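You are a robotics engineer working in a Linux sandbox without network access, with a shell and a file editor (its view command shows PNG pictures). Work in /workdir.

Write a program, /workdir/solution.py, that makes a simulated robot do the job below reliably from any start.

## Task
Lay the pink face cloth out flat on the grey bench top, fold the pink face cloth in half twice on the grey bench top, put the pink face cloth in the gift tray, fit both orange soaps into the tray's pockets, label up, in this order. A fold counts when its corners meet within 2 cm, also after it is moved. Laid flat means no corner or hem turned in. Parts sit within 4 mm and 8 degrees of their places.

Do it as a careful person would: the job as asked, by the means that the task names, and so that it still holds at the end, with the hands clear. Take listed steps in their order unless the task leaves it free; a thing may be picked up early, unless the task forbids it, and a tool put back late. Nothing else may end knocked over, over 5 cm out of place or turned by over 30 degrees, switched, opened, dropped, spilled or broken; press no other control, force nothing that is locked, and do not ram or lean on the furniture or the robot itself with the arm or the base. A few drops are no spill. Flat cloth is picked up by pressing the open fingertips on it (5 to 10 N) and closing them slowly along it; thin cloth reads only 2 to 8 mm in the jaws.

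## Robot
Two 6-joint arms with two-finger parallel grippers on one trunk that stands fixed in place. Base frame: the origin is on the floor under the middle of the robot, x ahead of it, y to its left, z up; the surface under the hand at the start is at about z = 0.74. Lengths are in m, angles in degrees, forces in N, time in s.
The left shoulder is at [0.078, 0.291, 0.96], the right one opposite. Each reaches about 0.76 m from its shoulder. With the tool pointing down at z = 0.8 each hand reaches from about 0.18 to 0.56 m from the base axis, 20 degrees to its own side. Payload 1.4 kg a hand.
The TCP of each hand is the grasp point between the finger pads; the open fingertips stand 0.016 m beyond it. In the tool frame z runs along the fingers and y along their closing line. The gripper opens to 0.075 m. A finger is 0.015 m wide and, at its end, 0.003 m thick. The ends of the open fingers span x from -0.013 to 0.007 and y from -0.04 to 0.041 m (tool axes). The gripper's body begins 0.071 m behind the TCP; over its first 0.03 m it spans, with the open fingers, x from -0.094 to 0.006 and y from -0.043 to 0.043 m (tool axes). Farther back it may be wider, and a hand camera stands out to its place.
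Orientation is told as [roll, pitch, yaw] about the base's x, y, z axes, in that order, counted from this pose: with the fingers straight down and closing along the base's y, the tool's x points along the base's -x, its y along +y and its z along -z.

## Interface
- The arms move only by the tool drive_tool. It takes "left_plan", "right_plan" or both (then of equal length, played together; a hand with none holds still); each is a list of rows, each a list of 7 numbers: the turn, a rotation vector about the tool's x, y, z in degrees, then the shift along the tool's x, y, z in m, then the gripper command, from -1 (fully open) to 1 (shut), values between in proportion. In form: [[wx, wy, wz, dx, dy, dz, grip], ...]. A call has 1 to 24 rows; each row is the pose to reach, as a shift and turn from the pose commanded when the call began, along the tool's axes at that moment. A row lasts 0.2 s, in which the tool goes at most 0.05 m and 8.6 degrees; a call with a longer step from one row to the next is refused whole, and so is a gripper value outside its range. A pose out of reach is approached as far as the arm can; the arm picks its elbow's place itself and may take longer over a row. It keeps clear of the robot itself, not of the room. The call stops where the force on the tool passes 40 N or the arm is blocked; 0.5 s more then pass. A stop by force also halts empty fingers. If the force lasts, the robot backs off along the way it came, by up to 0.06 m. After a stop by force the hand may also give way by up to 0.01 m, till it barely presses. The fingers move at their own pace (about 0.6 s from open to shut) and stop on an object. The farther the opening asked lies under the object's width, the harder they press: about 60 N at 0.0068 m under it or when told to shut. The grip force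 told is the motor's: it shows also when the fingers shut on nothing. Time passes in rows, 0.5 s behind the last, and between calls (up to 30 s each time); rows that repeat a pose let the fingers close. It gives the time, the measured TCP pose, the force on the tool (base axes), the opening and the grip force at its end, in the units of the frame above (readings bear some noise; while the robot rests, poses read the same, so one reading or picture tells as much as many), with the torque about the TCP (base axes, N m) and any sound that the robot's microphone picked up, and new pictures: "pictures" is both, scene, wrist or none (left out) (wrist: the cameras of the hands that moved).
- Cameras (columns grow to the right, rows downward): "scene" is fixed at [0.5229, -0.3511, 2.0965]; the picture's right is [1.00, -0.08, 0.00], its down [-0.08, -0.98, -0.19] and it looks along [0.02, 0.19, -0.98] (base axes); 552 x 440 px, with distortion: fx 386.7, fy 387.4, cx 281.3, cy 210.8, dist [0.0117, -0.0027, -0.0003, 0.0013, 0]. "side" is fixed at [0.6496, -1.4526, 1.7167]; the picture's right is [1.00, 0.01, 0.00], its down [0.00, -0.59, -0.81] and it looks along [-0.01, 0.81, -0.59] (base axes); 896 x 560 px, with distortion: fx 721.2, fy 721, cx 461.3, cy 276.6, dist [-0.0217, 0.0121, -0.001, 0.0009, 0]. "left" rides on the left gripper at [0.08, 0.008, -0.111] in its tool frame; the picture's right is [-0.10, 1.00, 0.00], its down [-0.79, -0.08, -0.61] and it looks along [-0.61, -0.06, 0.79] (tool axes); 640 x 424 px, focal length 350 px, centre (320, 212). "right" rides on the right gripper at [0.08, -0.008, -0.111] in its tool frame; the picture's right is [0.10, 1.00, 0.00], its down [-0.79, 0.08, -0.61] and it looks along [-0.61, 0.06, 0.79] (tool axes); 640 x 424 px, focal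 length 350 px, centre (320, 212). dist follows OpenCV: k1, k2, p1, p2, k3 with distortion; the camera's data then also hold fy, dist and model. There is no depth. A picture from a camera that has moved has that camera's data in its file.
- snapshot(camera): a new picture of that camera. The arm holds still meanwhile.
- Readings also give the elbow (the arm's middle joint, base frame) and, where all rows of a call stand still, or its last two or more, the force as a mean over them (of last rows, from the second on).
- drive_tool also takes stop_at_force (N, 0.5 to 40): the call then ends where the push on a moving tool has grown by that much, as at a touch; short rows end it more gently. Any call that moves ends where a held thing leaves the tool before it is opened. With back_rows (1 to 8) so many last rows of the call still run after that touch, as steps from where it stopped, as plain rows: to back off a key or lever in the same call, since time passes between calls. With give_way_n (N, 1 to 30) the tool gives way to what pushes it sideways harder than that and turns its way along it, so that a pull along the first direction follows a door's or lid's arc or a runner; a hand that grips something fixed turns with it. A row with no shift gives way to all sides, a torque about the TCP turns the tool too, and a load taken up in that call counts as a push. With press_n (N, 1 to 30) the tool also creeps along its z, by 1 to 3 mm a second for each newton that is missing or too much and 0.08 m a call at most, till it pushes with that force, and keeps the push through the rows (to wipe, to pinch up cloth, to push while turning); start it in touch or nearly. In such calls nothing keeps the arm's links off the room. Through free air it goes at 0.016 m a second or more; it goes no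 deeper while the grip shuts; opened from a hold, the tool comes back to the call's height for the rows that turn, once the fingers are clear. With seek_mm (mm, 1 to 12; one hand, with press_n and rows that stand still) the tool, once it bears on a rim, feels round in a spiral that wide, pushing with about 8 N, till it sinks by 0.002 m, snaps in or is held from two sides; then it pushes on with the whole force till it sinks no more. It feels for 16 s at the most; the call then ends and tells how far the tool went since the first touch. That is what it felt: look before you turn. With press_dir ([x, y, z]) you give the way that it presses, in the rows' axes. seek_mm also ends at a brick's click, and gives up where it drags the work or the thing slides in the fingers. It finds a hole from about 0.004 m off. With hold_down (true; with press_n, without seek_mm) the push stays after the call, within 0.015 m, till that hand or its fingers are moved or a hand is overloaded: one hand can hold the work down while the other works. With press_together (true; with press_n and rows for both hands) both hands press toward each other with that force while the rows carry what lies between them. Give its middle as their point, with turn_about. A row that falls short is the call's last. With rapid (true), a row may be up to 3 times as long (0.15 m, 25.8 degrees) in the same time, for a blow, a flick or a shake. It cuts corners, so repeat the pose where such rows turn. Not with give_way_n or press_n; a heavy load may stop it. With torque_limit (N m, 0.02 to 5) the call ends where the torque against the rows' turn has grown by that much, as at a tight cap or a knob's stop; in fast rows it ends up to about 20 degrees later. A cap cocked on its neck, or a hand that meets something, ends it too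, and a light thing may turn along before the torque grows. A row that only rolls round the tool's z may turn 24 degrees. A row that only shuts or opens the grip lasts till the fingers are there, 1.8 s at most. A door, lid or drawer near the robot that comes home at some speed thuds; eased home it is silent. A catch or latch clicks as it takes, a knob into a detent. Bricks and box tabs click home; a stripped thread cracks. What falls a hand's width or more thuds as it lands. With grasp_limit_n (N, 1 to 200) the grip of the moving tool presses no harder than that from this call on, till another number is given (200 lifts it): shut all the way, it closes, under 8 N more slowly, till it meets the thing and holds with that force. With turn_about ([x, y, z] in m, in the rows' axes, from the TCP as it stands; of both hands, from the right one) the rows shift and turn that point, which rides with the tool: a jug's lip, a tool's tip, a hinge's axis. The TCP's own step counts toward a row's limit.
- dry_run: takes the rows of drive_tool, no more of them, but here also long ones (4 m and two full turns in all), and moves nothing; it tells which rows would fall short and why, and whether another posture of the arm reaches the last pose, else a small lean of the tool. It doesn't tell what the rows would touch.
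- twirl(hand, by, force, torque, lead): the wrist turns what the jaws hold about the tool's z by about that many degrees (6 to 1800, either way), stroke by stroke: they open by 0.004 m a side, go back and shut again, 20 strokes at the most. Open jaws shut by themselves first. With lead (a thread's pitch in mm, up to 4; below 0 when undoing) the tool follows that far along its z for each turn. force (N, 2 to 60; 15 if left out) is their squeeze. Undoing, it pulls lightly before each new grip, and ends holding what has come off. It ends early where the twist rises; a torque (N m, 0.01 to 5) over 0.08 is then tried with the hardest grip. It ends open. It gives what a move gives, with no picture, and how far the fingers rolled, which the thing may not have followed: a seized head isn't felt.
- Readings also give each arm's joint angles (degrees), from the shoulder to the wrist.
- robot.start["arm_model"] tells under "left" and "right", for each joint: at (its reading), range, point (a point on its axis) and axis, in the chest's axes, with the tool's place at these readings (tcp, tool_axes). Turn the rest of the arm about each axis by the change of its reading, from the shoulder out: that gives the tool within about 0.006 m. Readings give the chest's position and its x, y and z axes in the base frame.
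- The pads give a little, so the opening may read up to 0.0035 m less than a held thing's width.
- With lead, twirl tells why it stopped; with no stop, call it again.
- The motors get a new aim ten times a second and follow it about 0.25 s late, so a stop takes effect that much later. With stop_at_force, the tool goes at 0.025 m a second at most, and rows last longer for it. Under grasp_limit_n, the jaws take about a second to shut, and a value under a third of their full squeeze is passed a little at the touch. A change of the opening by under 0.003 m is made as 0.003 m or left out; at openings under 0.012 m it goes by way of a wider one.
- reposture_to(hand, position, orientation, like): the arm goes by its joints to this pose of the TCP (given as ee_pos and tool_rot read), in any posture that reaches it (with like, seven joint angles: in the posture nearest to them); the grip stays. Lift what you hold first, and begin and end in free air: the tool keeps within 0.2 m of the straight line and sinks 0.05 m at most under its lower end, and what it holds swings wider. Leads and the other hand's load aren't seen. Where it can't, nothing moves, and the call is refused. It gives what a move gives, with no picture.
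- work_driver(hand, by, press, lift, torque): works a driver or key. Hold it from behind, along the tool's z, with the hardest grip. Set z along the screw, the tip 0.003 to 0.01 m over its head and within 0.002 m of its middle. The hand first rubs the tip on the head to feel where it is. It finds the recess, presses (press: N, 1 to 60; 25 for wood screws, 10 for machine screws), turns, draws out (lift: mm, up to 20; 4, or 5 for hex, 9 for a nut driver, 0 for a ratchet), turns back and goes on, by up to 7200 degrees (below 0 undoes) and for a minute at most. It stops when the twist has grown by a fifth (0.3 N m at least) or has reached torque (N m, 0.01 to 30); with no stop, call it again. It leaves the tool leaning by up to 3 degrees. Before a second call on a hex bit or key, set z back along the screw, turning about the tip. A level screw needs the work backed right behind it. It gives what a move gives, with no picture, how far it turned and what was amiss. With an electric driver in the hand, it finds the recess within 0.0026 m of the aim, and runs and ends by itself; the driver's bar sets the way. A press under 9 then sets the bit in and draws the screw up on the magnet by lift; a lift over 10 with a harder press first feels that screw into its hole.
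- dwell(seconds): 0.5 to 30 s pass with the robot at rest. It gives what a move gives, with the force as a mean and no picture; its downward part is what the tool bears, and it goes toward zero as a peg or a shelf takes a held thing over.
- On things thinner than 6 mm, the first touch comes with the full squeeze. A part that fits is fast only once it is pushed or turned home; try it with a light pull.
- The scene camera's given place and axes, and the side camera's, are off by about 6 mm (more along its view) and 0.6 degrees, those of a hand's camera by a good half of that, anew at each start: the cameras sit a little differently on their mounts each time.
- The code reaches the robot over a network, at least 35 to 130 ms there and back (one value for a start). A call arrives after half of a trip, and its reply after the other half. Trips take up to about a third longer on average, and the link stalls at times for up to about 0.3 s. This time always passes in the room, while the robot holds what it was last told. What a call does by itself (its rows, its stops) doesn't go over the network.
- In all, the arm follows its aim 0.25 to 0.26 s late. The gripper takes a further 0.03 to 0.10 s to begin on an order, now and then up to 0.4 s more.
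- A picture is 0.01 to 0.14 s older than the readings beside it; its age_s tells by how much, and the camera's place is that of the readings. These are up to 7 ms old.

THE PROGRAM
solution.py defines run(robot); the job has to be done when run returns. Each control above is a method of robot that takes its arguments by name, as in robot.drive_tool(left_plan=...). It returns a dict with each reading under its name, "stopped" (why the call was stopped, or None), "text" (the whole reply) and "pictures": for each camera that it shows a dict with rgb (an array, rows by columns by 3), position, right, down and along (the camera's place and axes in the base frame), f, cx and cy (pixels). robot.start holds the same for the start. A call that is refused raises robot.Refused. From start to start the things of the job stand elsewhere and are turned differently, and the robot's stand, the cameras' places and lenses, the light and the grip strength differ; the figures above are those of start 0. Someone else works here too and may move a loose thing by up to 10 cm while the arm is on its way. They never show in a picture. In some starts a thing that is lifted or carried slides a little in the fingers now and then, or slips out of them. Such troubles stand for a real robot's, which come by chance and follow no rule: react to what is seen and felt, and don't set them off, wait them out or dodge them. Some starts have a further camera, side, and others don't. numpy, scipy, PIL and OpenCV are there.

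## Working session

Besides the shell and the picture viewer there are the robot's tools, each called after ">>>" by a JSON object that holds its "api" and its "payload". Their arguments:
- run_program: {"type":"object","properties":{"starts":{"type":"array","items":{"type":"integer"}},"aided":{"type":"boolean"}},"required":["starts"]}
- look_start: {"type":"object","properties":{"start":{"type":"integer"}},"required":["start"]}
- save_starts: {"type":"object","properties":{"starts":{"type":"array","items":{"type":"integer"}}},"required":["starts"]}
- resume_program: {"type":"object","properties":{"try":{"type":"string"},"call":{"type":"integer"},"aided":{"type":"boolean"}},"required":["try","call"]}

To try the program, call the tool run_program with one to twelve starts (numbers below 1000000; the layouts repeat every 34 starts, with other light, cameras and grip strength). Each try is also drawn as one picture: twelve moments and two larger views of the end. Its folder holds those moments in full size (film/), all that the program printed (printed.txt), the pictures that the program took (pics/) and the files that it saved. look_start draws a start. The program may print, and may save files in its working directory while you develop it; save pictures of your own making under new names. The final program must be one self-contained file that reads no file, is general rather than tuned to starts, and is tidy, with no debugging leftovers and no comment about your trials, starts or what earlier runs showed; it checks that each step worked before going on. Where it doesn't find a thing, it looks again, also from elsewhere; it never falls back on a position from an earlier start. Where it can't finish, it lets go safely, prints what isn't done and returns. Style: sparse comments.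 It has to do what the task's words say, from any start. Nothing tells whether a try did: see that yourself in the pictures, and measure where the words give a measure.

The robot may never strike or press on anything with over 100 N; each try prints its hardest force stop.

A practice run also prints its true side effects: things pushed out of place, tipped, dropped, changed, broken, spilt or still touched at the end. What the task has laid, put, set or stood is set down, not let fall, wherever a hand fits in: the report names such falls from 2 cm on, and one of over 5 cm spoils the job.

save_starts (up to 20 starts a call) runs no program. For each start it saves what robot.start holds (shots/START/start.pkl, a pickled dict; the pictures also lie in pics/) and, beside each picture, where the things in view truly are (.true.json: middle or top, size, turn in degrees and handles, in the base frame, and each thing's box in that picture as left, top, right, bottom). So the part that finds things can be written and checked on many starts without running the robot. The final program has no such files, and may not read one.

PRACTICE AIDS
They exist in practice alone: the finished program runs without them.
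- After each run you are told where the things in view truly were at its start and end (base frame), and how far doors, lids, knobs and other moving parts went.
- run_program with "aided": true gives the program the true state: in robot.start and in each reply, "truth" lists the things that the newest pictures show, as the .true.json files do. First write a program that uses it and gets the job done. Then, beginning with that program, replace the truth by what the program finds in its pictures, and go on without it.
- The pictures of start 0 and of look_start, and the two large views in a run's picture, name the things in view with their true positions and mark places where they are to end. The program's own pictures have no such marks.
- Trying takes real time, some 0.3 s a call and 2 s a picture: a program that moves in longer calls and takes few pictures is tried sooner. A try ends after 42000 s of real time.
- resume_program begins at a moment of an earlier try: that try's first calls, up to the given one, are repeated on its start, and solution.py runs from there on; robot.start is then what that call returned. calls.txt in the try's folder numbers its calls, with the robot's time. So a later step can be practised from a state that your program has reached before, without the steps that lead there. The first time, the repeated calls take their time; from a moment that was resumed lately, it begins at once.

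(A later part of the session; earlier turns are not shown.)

```bash
cd /workdir && cat src/b_vision.py src/d_things.py src/g_run.py
```

```text
# ---------------------------------------------------------------- pictures

# Corners of a finger in the tool frame, y counted outward from its pad.
FINGER = np.array([[0.008, 0, 0.016], [0.008, 0.003, 0.016], [-0.013, 0, 0.016], [-0.013, 0.003, 0.016],
                   [0.007, 0.025, -0.05], [0.007, -0.001, -0.05], [-0.05, -0.001, -0.05],
                   [-0.04, 0.028, -0.05], [0.007, 0.025, -0.075]])
HOUSING = np.array([[x, y, z] for x in (0.006, -0.09) for y in (-0.046, 0.046) for z in (-0.056, -0.1)])


class View:
    """A picture with its camera, and its colours as measured against the grey bench."""

    def __init__(self, picture):
        self.rgb = np.asarray(picture['rgb'], np.float32)
        self.at = np.array(picture['position'], float)
        u, _, vt = np.linalg.svd([picture['right'], picture['down'], picture['along']])
        self.axes = u @ vt
        self.K = np.array([[picture['f'], 0, picture['cx']],
                           [0, picture.get('fy') or picture['f'], picture['cy']], [0, 0, 1.0]])
        self.dist = np.array(np.zeros(5) if picture.get('dist') is None else picture['dist'], float)
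        self.seen = np.ones(self.rgb.shape[:2], np.uint8)
        self.grey = None

    def pixels(self, points):
        c = (np.asarray(points, float) - self.at) @ self.axes.T
        depth = np.maximum(c[..., 2], 1e-3)
        x, y = c[..., 0] / depth, c[..., 1] / depth
        k1, k2, p1, p2, k3 = self.dist
        r2 = np.minimum(x * x + y * y, 2.0)
        g = 1 + r2 * (k1 + r2 * (k2 + r2 * k3))
        x, y = x * g + 2 * p1 * x * y + p2 * (r2 + 2 * x * x), y * g + p1 * (r2 + 2 * y * y) + 2 * p2 * x * y
        return np.stack([self.K[0, 0] * x + self.K[0, 2], self.K[1, 1] * y + self.K[1, 2]], -1)

    def hide(self, points):
        hull = cv2.convexHull(self.pixels(points).astype(np.int32))
        cv2.fillConvexPoly(self.seen, hull, 0)
        cv2.polylines(self.seen, [hull], True, 0, 4)

    def hide_gripper(self, p, R, width):
        for part in [HOUSING] + [(FINGER + [0, width / 2, 0]) * [1, s, 1] for s in (1, -1)]:
            self.hide(p + part @ R.T)

    def hide_pink(self):
        r, g, b = cv2.split(cv2.blur(self.rgb, (5, 5)) / self.grey)
        pink = (r > 1.1 * g) & (g - b < 0.03 * g + 0.4 * (r - g))
        pink = cv2.morphologyEx(pink.astype(np.uint8), cv2.MORPH_OPEN, np.ones((7, 7), np.uint8))
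        self.seen[cv2.dilate(pink, np.ones((9, 9), np.uint8)) > 0] = 0

    def mount_error(self, p, R, width):
        """How far the camera sits from its given place, in tool axes, going by the fingertips."""
        ends = p + np.array([[0.007, s * (width / 2 + 0.0016), TIP] for s in (1, -1)]) @ R.T
        grey = cv2.GaussianBlur(self.rgb.mean(2), (0, 0), 0.8)
        found = []
        for u, v in self.pixels(ends).astype(int):
            window = grey[v - 30:v + 40, u - 32:u + 33]
            dark, bright = np.percentile(window, (4, 60))
            labels = cv2.connectedComponents((window < (dark + bright) / 2).astype(np.uint8))[1]
            rows, columns = np.nonzero(labels == np.bincount(labels[-1], minlength=2)[1:].argmax() + 1)
            if bright < 1.6 * dark or not len(rows) or rows.min() < 3:
                return None
            end = columns[rows < rows.min() + 3]
            if np.ptp(end) > 14:
                return None
            found.append([u - 32 + end.mean(), v - 30 + rows.min() - 0.5])
        fit = least_squares(lambda d: (self.pixels(ends - R @ d) - found).ravel(), np.zeros(3), x_scale=0.001)
        return fit.x if abs(fit.fun).max() < 4 and norm(fit.x) < 0.015 else None

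    def balance(self, region=None):
        """Take the commonest nearly colourless tone as the bench's grey."""
        rgb = cv2.blur(self.rgb, (5, 5))
        use = (self.seen > 0) if region is None else region
        px = rgb[use & (rgb.max(2) < 250) & (rgb.min(2) > 45)][::3]
        ab = np.log(px[:, [0, 2]] / px[:, 1:2])
        plain = (ab[:, 0] < 0.12) & (abs(ab[:, 1] + 0.03) < 0.18) & (ab[:, 0] > -0.22)
        self.grey = np.median(px[plain], 0) if plain.sum() > 200 else np.full(3, 160.0)


class Patch:
    """A view redrawn from straight above on a level plane; columns run along x, rows along y."""

    def __init__(self, view, low, high, res, z=BENCH + 0.003):
        self.low, self.res = np.array(low, float), res
        xs, ys = np.meshgrid(np.arange(low[0], high[0], res), np.arange(low[1], high[1], res))
        uv = view.pixels(np.stack([xs, ys, np.full_like(xs, z)], -1)).astype(np.float32)
        rgb = cv2.remap(view.rgb, uv, None, cv2.INTER_LINEAR, borderMode=cv2.BORDER_REPLICATE)
        self.seen = cv2.remap(view.seen, uv, None, cv2.INTER_NEAREST) > 0
        self.xy = np.stack([xs, ys], -1)
        rgb = cv2.GaussianBlur(rgb, (0, 0), 0.8)
        self.glare = rgb[..., 0] > 249
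        rgb = rgb * (view.grey[1] / view.grey)
        self.light = rgb[..., 1] / view.grey[1]
        self.red = (rgb[..., 0] - rgb[..., 1]) / (rgb[..., 1] + 12)
        self.yellow = (rgb[..., 1] - rgb[..., 2]) / (rgb[..., 1] + 12)
        self.rgb = rgb  #DEV

    def place(self, px):
        return self.low + np.asarray(px, float) * self.res

    def pink(self):
        level = np.where(self.yellow < 0.03 + 0.4 * self.red, self.red, 0).astype(np.float32)
        size = int(0.03 / self.res) | 1
        smooth = cv2.blur(level, (size // 5 | 1, size // 5 | 1))
        peak = cv2.dilate(smooth, np.ones((size, size), np.uint8))
        # The cloth is the first thing to be overexposed, and then loses its colour.
        mask = (level > np.clip(0.5 * peak, 0.06, 0.17)) | (self.glare & (self.yellow < 0.09))
        mask &= self.seen & (self.light > 0.2)
        return cv2.morphologyEx(mask.astype(np.uint8), cv2.MORPH_OPEN, np.ones((3, 3), np.uint8))

    def wood(self):
        return ramp(self.yellow, 0.08, 0.18) * ramp(self.red, -0.08, -0.02) * self.seen

    def mean_over(self, level, yaw, *boxes):
        """At each place, the mean level in boxes (x, y, half length, half width) turned by yaw."""
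        half = int(max(math.hypot(abs(x) + a, abs(y) + b) for x, y, a, b in boxes) / self.res) + 2
        xy = np.stack(np.meshgrid(*[np.arange(-half, half + 1) * self.res] * 2), -1)
        u, v = xy @ heading(yaw), xy @ heading(yaw + 90)
        kernel = sum(np.clip(0.5 + np.minimum(a - abs(u - x), b - abs(v - y)) / self.res, 0, 1)
                     for x, y, a, b in boxes)
        return cv2.filter2D(level.astype(np.float32), -1, kernel / kernel.sum(), borderType=cv2.BORDER_CONSTANT)


def ramp(level, start, end):
    return np.clip((level - start) / (end - start), 0, 1)


def fit_line(points):
    middle = points.mean(0)
    return middle, np.linalg.svd(points - middle, full_matrices=False)[2][0]


def crossing(a, b):
    return a[0] + a[1] * np.linalg.solve(np.c_[a[1], -b[1]], b[0] - a[0])[0]


class Corner:
    def __init__(self, index, xy, inward, angle):
        self.index, self.xy, self.inward, self.angle = index, xy, inward, angle


class Outline:
    """The cloth's silhouette: points 2 mm apart, anticlockwise, and its corners."""

    STEP = 0.002

    def __init__(self, points):
        if cv2.contourArea(points.astype(np.float32), True) < 0:
            points = points[::-1]
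        points = sum(np.roll(points, k, 0) for k in range(-2, 3)) / 5
        ring = np.vstack([points, points[:1]])
        run = np.r_[0, np.cumsum(np.linalg.norm(np.diff(ring, axis=0), axis=1))]
        at = np.arange(0, run[-1], self.STEP)
        self.points = np.c_[np.interp(at, run, ring[:, 0]), np.interp(at, run, ring[:, 1])]
        m = cv2.moments((self.points * 1000).astype(np.float32))
        self.area = m['m00'] / 1e6
        self.centre = np.array([m['m10'], m['m01']]) / m['m00'] / 1000
        self.corners = self.find_corners()

    def stretch(self, a, b):
        return self.points[np.arange(a, b + 1) % len(self.points)]

    def find_corners(self):
        pts = self.points
        ahead = np.roll(pts, -14, 0) - np.roll(pts, -3, 0)
        behind = np.roll(pts, 3, 0) - np.roll(pts, 14, 0)
        bend = wrap(np.degrees(np.arctan2(ahead[:, 1], ahead[:, 0]) - np.arctan2(behind[:, 1], behind[:, 0])))
        bend = sum(np.roll(bend, k) for k in range(-3, 4)) / 7
        peak = np.max([np.roll(bend, k) for k in range(-12, 13)], 0)
        corners = []
        for i in np.flatnonzero((bend >= peak) & (bend > 38)):
            inward = unit(unit(ahead[i]) - unit(behind[i]))
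            near = self.stretch(i - 6, i + 6)
            k = int(np.argmin(near @ inward))
            corners.append(Corner(i + k - 6, near[k], inward, 180 - bend[i]))
        return corners

    def between(self, a, b):
        return self.stretch(a.index, a.index + (b.index - a.index) % len(self.points))

    def bulge(self, a, b):
        """How far the outline strays from the straight line from corner a on to corner b."""
        return float(abs((self.between(a, b) - a.xy) @ left_of(unit(b.xy - a.xy))).max())

    def quad(self):
        """The four crossings of the sides of the enclosing rectangle, each side fitted by itself."""
        box = cv2.boxPoints(cv2.minAreaRect((self.points * 1000).astype(np.float32))) / 1000
        if cv2.contourArea(box.astype(np.float32), True) < 0:
            box = box[::-1]
        ends = [int(np.argmin(np.linalg.norm(self.points - c, axis=1))) for c in box]
        lines = []
        for a, b in zip(ends, ends[1:] + ends[:1]):
            side = self.stretch(a, a + (b - a) % len(self.points))
            lines.append(fit_line(side[len(side) // 10:len(side) - len(side) // 10]))
        return np.array([crossing(lines[i - 1], lines[i]) for i in range(4)])

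    def is_like(self, other):
        return np.linalg.norm(self.points[::5, None] - other.points, axis=2).min(1).mean() < 0.005

    def is_flat(self):
        if self.area < 0.955 * CLOTH ** 2:
            return False
        quad = self.quad()
        sides = np.linalg.norm(quad - np.roll(quad, 1, 0), axis=1)
        cut = max(np.linalg.norm(self.points - c, axis=1).min() for c in quad)
        return sides.min() > 0.955 * CLOTH and cut < 0.011

    def is_folded(self, length, width):
        """Whether it is about a rectangle of these shares of the cloth's side."""
        if not -0.02 < self.area / CLOTH ** 2 - length * width < 0.075:
            return False
        quad = self.quad()
        sides = np.sort(np.linalg.norm(quad - np.roll(quad, 1, 0), axis=1))
        return abs(sides - 0.01 - CLOTH * np.repeat([width, length], 2)).max() < 0.035


def find_cloth(view):
    patch = Patch(view, (0.05, -0.85), (1.0, 0.95), 0.0015)
    mask = cv2.morphologyEx(patch.pink(), cv2.MORPH_CLOSE, np.ones((3, 3), np.uint8))
    contours = cv2.findContours(mask, cv2.RETR_EXTERNAL, cv2.CHAIN_APPROX_NONE)[0]
    best, most = None, 0.03
    for contour in contours:
        if 0.006 < cv2.contourArea(contour) * patch.res ** 2 < 1.4 * CLOTH ** 2:
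            inside = cv2.drawContours(np.zeros_like(mask), [contour], 0, 1, -1) > 0
            pinkness = np.percentile(patch.red[inside] - patch.yellow[inside], 80)
            if pinkness > most:
                best, most = contour, pinkness
    return None if best is None else Outline(patch.place(best[:, 0]))


def match_outline(view, points, xy, radius, search, z):
    """Where a hand camera sees the stretch of the outline round xy: the shift, or None."""
    res, half = 0.001, 1.5 * radius + search
    patch = Patch(view, xy - half, xy + half, res, BENCH + z)
    sample = np.where(patch.seen, 2.0 * patch.pink() - 1, 0)
    pad = int(search / res)
    drawn = np.zeros(np.add(sample.shape, 2 * pad), np.uint8)
    cv2.fillPoly(drawn, [np.round(((points - patch.low) / res + pad) * 8).astype(np.int32)], 1, shift=3)
    drawn = 2 * drawn.astype(np.float32) - 1
    shifts = (pad - np.stack(np.meshgrid(np.arange(2 * pad + 1), np.arange(2 * pad + 1)), -1)) * res
    shift = np.zeros(2)
    for spread in (max(radius, 0.8 * search), radius, radius):
        weight = np.exp(-((patch.xy - xy - shift) ** 2).sum(-1) / (2 * spread ** 2)) * patch.seen
        if (weight * (sample > 0)).sum() < 0.03 * weight.sum():
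            return None
        score = cv2.matchTemplate(drawn, (sample * weight / weight.sum()).astype(np.float32), cv2.TM_CCORR)
        best = np.unravel_index(np.argmax(score - 0.015 * (shifts ** 2).sum(-1) / search ** 2), score.shape)
        shift = shifts[best]
    DBG['match'] = round(float(score[best]), 2)  #DEV
    return shift if score[best] > 0.7 and abs(shift).max() < search else None


def span_of(view, xy, way, out, heights):
    """The length of a fold's lower part from its free end to its crease, along the side near xy; or None."""
    span = 0.0
    for ahead, z in zip((way, -way), heights):
        patch = Patch(view, xy - 0.17, xy + 0.17, 0.0008, BENCH + z)
        mask = cv2.morphologyEx(patch.pink(), cv2.MORPH_CLOSE, np.ones((5, 5), np.uint8))
        contours = cv2.findContours(mask, cv2.RETR_EXTERNAL, cv2.CHAIN_APPROX_NONE)[0]
        if not contours:
            return None
        x, y = np.array([ahead, out]) @ (patch.place(max(contours, key=cv2.contourArea)[:, 0]) - xy).T
        end = abs(y - 0.015) < 0.05
        end &= x > x[end].max(initial=0) - 0.02
        depth = y[end].max(initial=0) - y
        lane = end & (depth > 0.025) & (depth < 0.06)
        if not lane.any():
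            return None
        span += np.median(x[lane])
    return span

# ---------------------------------------------------------------- the tray and the soaps

# The tray's frame lies at the middle of its rim, x toward the pockets; a soap's at its centre, x lengthwise.
TRAY = np.array([0.134, 0.103, 0.032])
WALL, DIVIDER = 0.006, 0.069
BED, HALF_BED = np.array([-0.031, 0, -0.027]), 0.097
POCKETS = np.array([[0.1, 0.0462, -0.003], [0.1, -0.0462, -0.003]])
LIP, POCKET_DEPTH = np.array([0.022, 0.0277, 0]), 0.008
SOAP, ROUND, BAND = np.array([0.026, 0.02, 0.01]), 0.0018, 0.0143
CUBE = np.array([[x, y, z] for x in (1, -1) for y in (1, -1) for z in (1, -1)])
BRIGHT, WARM, WOODEN = np.array([[0.4, 0.4, 0.4], [1, 0, -1], [1, 1, -1]])


def level_pose(xy, z, yaw):
    return np.array([xy[0], xy[1], z]), rz(math.radians(yaw))


def points_of(pose, points):
    return pose[0] + np.asarray(points, float) @ pose[1].T


def within(frame, pose):
    """A pose as told in another's frame."""
    return frame[1].T @ (pose[0] - frame[0]), frame[1].T @ pose[1]


def carried(frame, pose):
    return frame[0] + frame[1] @ pose[0], frame[1] @ pose[1]


def tray_edges():
    """Edges as (start, end, the way across them, the colour that is lost on crossing)."""
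    x, y = TRAY[:2] - WALL / 2
    bars = [((-x, y, 0), (x, y, 0)), ((x, y, 0), (x, -y, 0)), ((x, -y, 0), (-x, -y, 0)),
            ((-x, -y, 0), (-x, y, 0)), ((DIVIDER, y, 0), (DIVIDER, -y, 0))]
    edges = []
    for a, b in np.array(bars):
        run = unit(b - a) * WALL
        for out in (np.cross(run, UP), np.cross(UP, run)):
            edges.append((a + run + out / 2, b - run + out / 2, out, WOODEN))
    for pocket, side in itertools.product(POCKETS, ((1, 0, 0), (-1, 0, 0), (0, 1, 0), (0, -1, 0))):
        middle, run = pocket + side * LIP, 0.9 * np.cross(side, UP) * LIP
        edges.append((middle - run, middle + run, -np.array(side), BRIGHT))
    return edges


def soap_edges(eye):
    """The edges of a soap that are seen from `eye`, a point in its frame."""
    x, y, z = np.eye(3)
    core, edges = SOAP - ROUND, []
    faces = [s * axis for axis in (z, y, x) for s in (1, -1)]
    shown = [face @ eye > abs(face) @ SOAP + 0.05 * norm(eye) for face in faces]
    for i, face in enumerate(faces):
        for j, other in enumerate(faces):
            if not shown[i] or face @ other or shown[j] and i > 0:
                continue
            run, axis = np.cross(face, other), (face + other) * core
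            out = unit(face + other) if shown[j] else unit(np.cross(run, eye - axis))
            middle, end = axis + ROUND * out * np.sign(out @ (face + other)), abs(run) @ core
            spans = [(-end, -BAND - 0.001), (BAND + 0.001, end)] if run @ x else [(-end, end)]
            if shown[j]:
                spans = [(0.002 - BAND, BAND - 0.002)] if run @ x else spans
            edges += [(middle + a * run, middle + b * run, other, BRIGHT if shown[j] else WARM) for a, b in spans]
        if shown[i] and not face @ x:
            run = np.cross(face, x) * core
            edges += [(face * SOAP + s * BAND * x - run, face * SOAP + s * BAND * x + run, -s * x, WARM)
                      for s in (1, -1)]
    return edges


def fit_edges(view, edges, pose, doubt, step, blurs):
    """Pull a pose, known to `doubt` (shifts, turns), onto the picture's edges: (share of them found, pose)."""
    rows = [(a + f * (b - a), unit(b - a), unit(out), colour) for a, b, out, colour in edges
            for f in np.linspace(0, 1, int(norm(b - a) / step) + 2)]
    points, tangents, outs, colours = map(np.array, zip(*rows))
    image = cv2.GaussianBlur(view.rgb / view.grey.astype(np.float32), (0, 0), 0.7)
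    prior = np.diag(1 / np.r_[doubt[:3], np.radians(doubt[3:])] ** 2)
    x = np.zeros(6)

    def moved(x):
        return pose[0] + x[:3], turn_of(x[3:]) @ pose[1]

    def project(x, offset=0):
        return view.pixels(points_of(moved(x), points + offset))

    def drops(at, normal, offsets):
        uv = (at[:, None] + offsets[:, None] * normal[:, None]).astype(np.float32)
        gap = (1.2 * normal[:, None]).astype(np.float32)
        before, after = (cv2.remap(image, uv + s * gap, None, cv2.INTER_LINEAR) for s in (-1, 1))
        seen = np.minimum(*(cv2.remap(view.seen, uv + 2 * s * gap, None, cv2.INTER_NEAREST) for s in (-1, 1)))
        return np.maximum(((before - after) * colours[:, None]).sum(-1), 0) * seen, seen

    for blur in blurs:
        at = project(x)
        normal = (project(x, 1e-3 * tangents) - at)[:, ::-1] * [1, -1]
        normal *= np.sign((normal * (project(x, 1e-3 * outs) - at)).sum(1, keepdims=True))
        normal /= np.linalg.norm(normal, axis=1, keepdims=True) + 1e-9
        offsets = np.arange(-2 * blur - 1, 2 * blur + 1.1, 0.5)
        pull = drops(at, normal, offsets)[0] ** 3 * np.exp(-0.5 * (offsets / blur) ** 2)
        shift = pull @ offsets / (pull.sum(1) + 1e-9)
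        weight = np.minimum(np.cbrt(pull.max(1)) / 0.15, 1) ** 2 / (blur ** 2 + 2 * shift ** 2) / 4
        J = np.stack([((project(x + d) - at) * normal).sum(1) / 1e-4 for d in 1e-4 * np.eye(6)], 1)
        x += np.linalg.solve(J.T * weight @ J + prior, J.T @ (weight * shift) * 1.3 - prior @ x)
    drop, seen = drops(project(x), normal, np.zeros(1))
    return float(np.minimum(drop / 0.12, 1).sum() / max(seen.sum(), 0.25 * len(seen))), moved(x)


def fit_tray(view, pose, doubt, blurs=(8, 6, 5, 4, 3, 3, 2, 2, 1.5, 1.5, 1.5)):
    return fit_edges(view, tray_edges(), pose, doubt, 0.003, blurs)


def fit_soap(view, pose, doubt, blurs=(8, 6, 5, 4, 3, 3, 2, 2)):
    for stage in (blurs, (2, 1.5, 1.5, 1.5)):
        edges = soap_edges(pose[1].T @ (view.at - pose[0]))
        if not edges:
            return 0.0, pose
        score, pose = fit_edges(view, edges, pose, doubt, 0.0012, stage)
    return score, pose


def best_of(fits):
    return max(fits, key=lambda fit: fit[0])


def rough_tray(view, low, high, yaws):
    """The place and yaw, but for a half turn, at which the tray's outline best fits the wood in view."""
    patch = Patch(view, low, high, 0.004, BENCH + 0.02)
    wood, (a, b) = (2 * patch.wood() - 1) * patch.seen * (1 - patch.pink()), TRAY[:2]
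    margin = [(s * (a + 0.02), 0, 0.015, b) for s in (1, -1)] + [(0, s * (b + 0.02), a, 0.015) for s in (1, -1)]
    scores = np.array([patch.mean_over(wood, yaw, (0, 0, a, b)) - 0.5 * patch.mean_over(wood, yaw, *margin)
                       for yaw in yaws])
    k, row, column = np.unravel_index(scores.argmax(), scores.shape)
    DBG['rough'] = round(float(scores.max()), 2)  #DEV
    return (patch.xy[row, column], yaws[k]) if scores.max() > 0.2 else None


def find_tray(view, least=0.35):
    """The tray's pose in a fixed camera's picture, or None."""
    rough = rough_tray(view, (0.05, -0.85), (1.0, 0.75), np.arange(0, 180, 5))
    if rough is None:
        return None
    score, pose = best_of(fit_tray(view, level_pose(rough[0], BENCH + TRAY[2], rough[1] + flip),
                                   (0.02, 0.02, 0.005, 0.3, 0.3, 5), (4, 3, 3, 2, 2, 1.5, 1.5))
                          for flip in (0, 180))
    DBG['tray'] = DBG['rough'], score  #DEV
    return pose if score > least else None


def sight_tray(view, guess, least=0.62):
    """The tray's full pose in a hand camera's picture, or None."""
    doubt = (0.02, 0.02, 0.012, 4, 4, 5)
    fits = [fit_tray(view, guess, doubt)]
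    if fits[0][0] < 0.85:
        rough = rough_tray(view, guess[0][:2] - 0.3, guess[0][:2] + 0.3,
                           bearing(guess[1][:, 0]) + np.arange(-30, 31, 5))
        for dx, dy in [(0, 0), (1, 0), (-1, 0), (0, 1), (0, -1), (1, 1), (1, -1), (-1, 1), (-1, -1)] if rough else []:
            start = level_pose(rough[0] + 0.011 * np.array([dx, dy]), BENCH + TRAY[2], rough[1])
            fits.append(fit_tray(view, start, doubt, (14, 12, 10, 8, 8, 6, 6, 5, 4, 3, 3, 2, 2, 1.5, 1.5)))
    score, pose = best_of(fits)
    DBG['tray'] = [round(f[0], 2) for f in fits]  #DEV
    return pose if score > least else None


def sight_soap(view, guess, spread=0.008):
    """The full pose of a soap that lies about at `guess`, or None."""
    doubt = (0.01, 0.01, 0.008, 4, 4, 10)
    offsets = [(0, 0, 0), (1, 0, 0), (-1, 0, 0), (0, 1, 0), (0, -1, 0), (0, 0, 1), (0, 0, -1)]
    fits = [fit_soap(view, (guess[0] + spread * np.array(offset), guess[1]), doubt) for offset in offsets]
    score, pose = best_of(fits)
    DBG['soap'] = [round(f[0], 2) for f in fits]  #DEV
    return pose if score > 0.6 else None


def find_soaps(view, low=(0.1, -0.7), high=(0.78, 0.6), z=BENCH + 0.014):
    """Rough poses of the soaps that lie label up, the clearest first."""
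    patch = Patch(view, low, high, 0.002, z + SOAP[2])
    orange = ramp(patch.red + patch.yellow, 0, 0.9) * patch.seen
    green = ramp(patch.red, 0, -0.4) * (patch.yellow > -0.02) * patch.seen
    middle, half, yaws, scores = (SOAP[0] + BAND) / 2, (SOAP[0] - BAND) / 2, np.arange(0, 180, 10), []
    for yaw in yaws:
        ends = np.minimum(*(patch.mean_over(orange, yaw, (s * middle, 0, half, SOAP[1])) for s in (1, -1)))
        band = patch.mean_over(orange, yaw, (0, 0, BAND - 0.003, SOAP[1]))
        stripe = np.maximum(*(patch.mean_over(green, yaw, (0, s * 0.015, 0.012, 0.005)) for s in (1, -1)))
        scores.append(np.maximum(ends - band, 0) * (0.25 + ramp(stripe, 0.02, 0.3)))
    scores = np.array(scores)
    best, found = scores.max(0), []
    while best.max() > max(0.08, 0.25 * scores.max()) and len(found) < 2:
        spot = np.unravel_index(best.argmax(), best.shape)
        DBG.setdefault('soaps', []).append(round(float(best.max()), 2))  #DEV
        found.append(level_pose(patch.xy[spot], z, yaws[scores[:, spot[0], spot[1]].argmax()]))
        best[np.linalg.norm(patch.xy - patch.xy[spot], axis=2) < 0.055] = 0
    DBG.setdefault('soaps', []).append(round(float(best.max()), 2))  #DEV
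    return found


DBG = {}  #DEV


def run(robot):
    rig = Rig(robot)
    cloth, soaps = Cloth(rig), Soaps(rig)
    left = ['folding the cloth and putting it in the tray', 'fitting the soaps']
    try:
        for step in (cloth.finish, soaps.fill):
            step()
            left.pop(0)
    except (Failed, robot.Refused) as why:
        print(f'Not done: {" and ".join(left)} ({why}).')
    try:
        cloth.let_go()
        rig.park()
    except (Failed, robot.Refused) as why:
        print(f'The hands could not be parked ({why}).')
```

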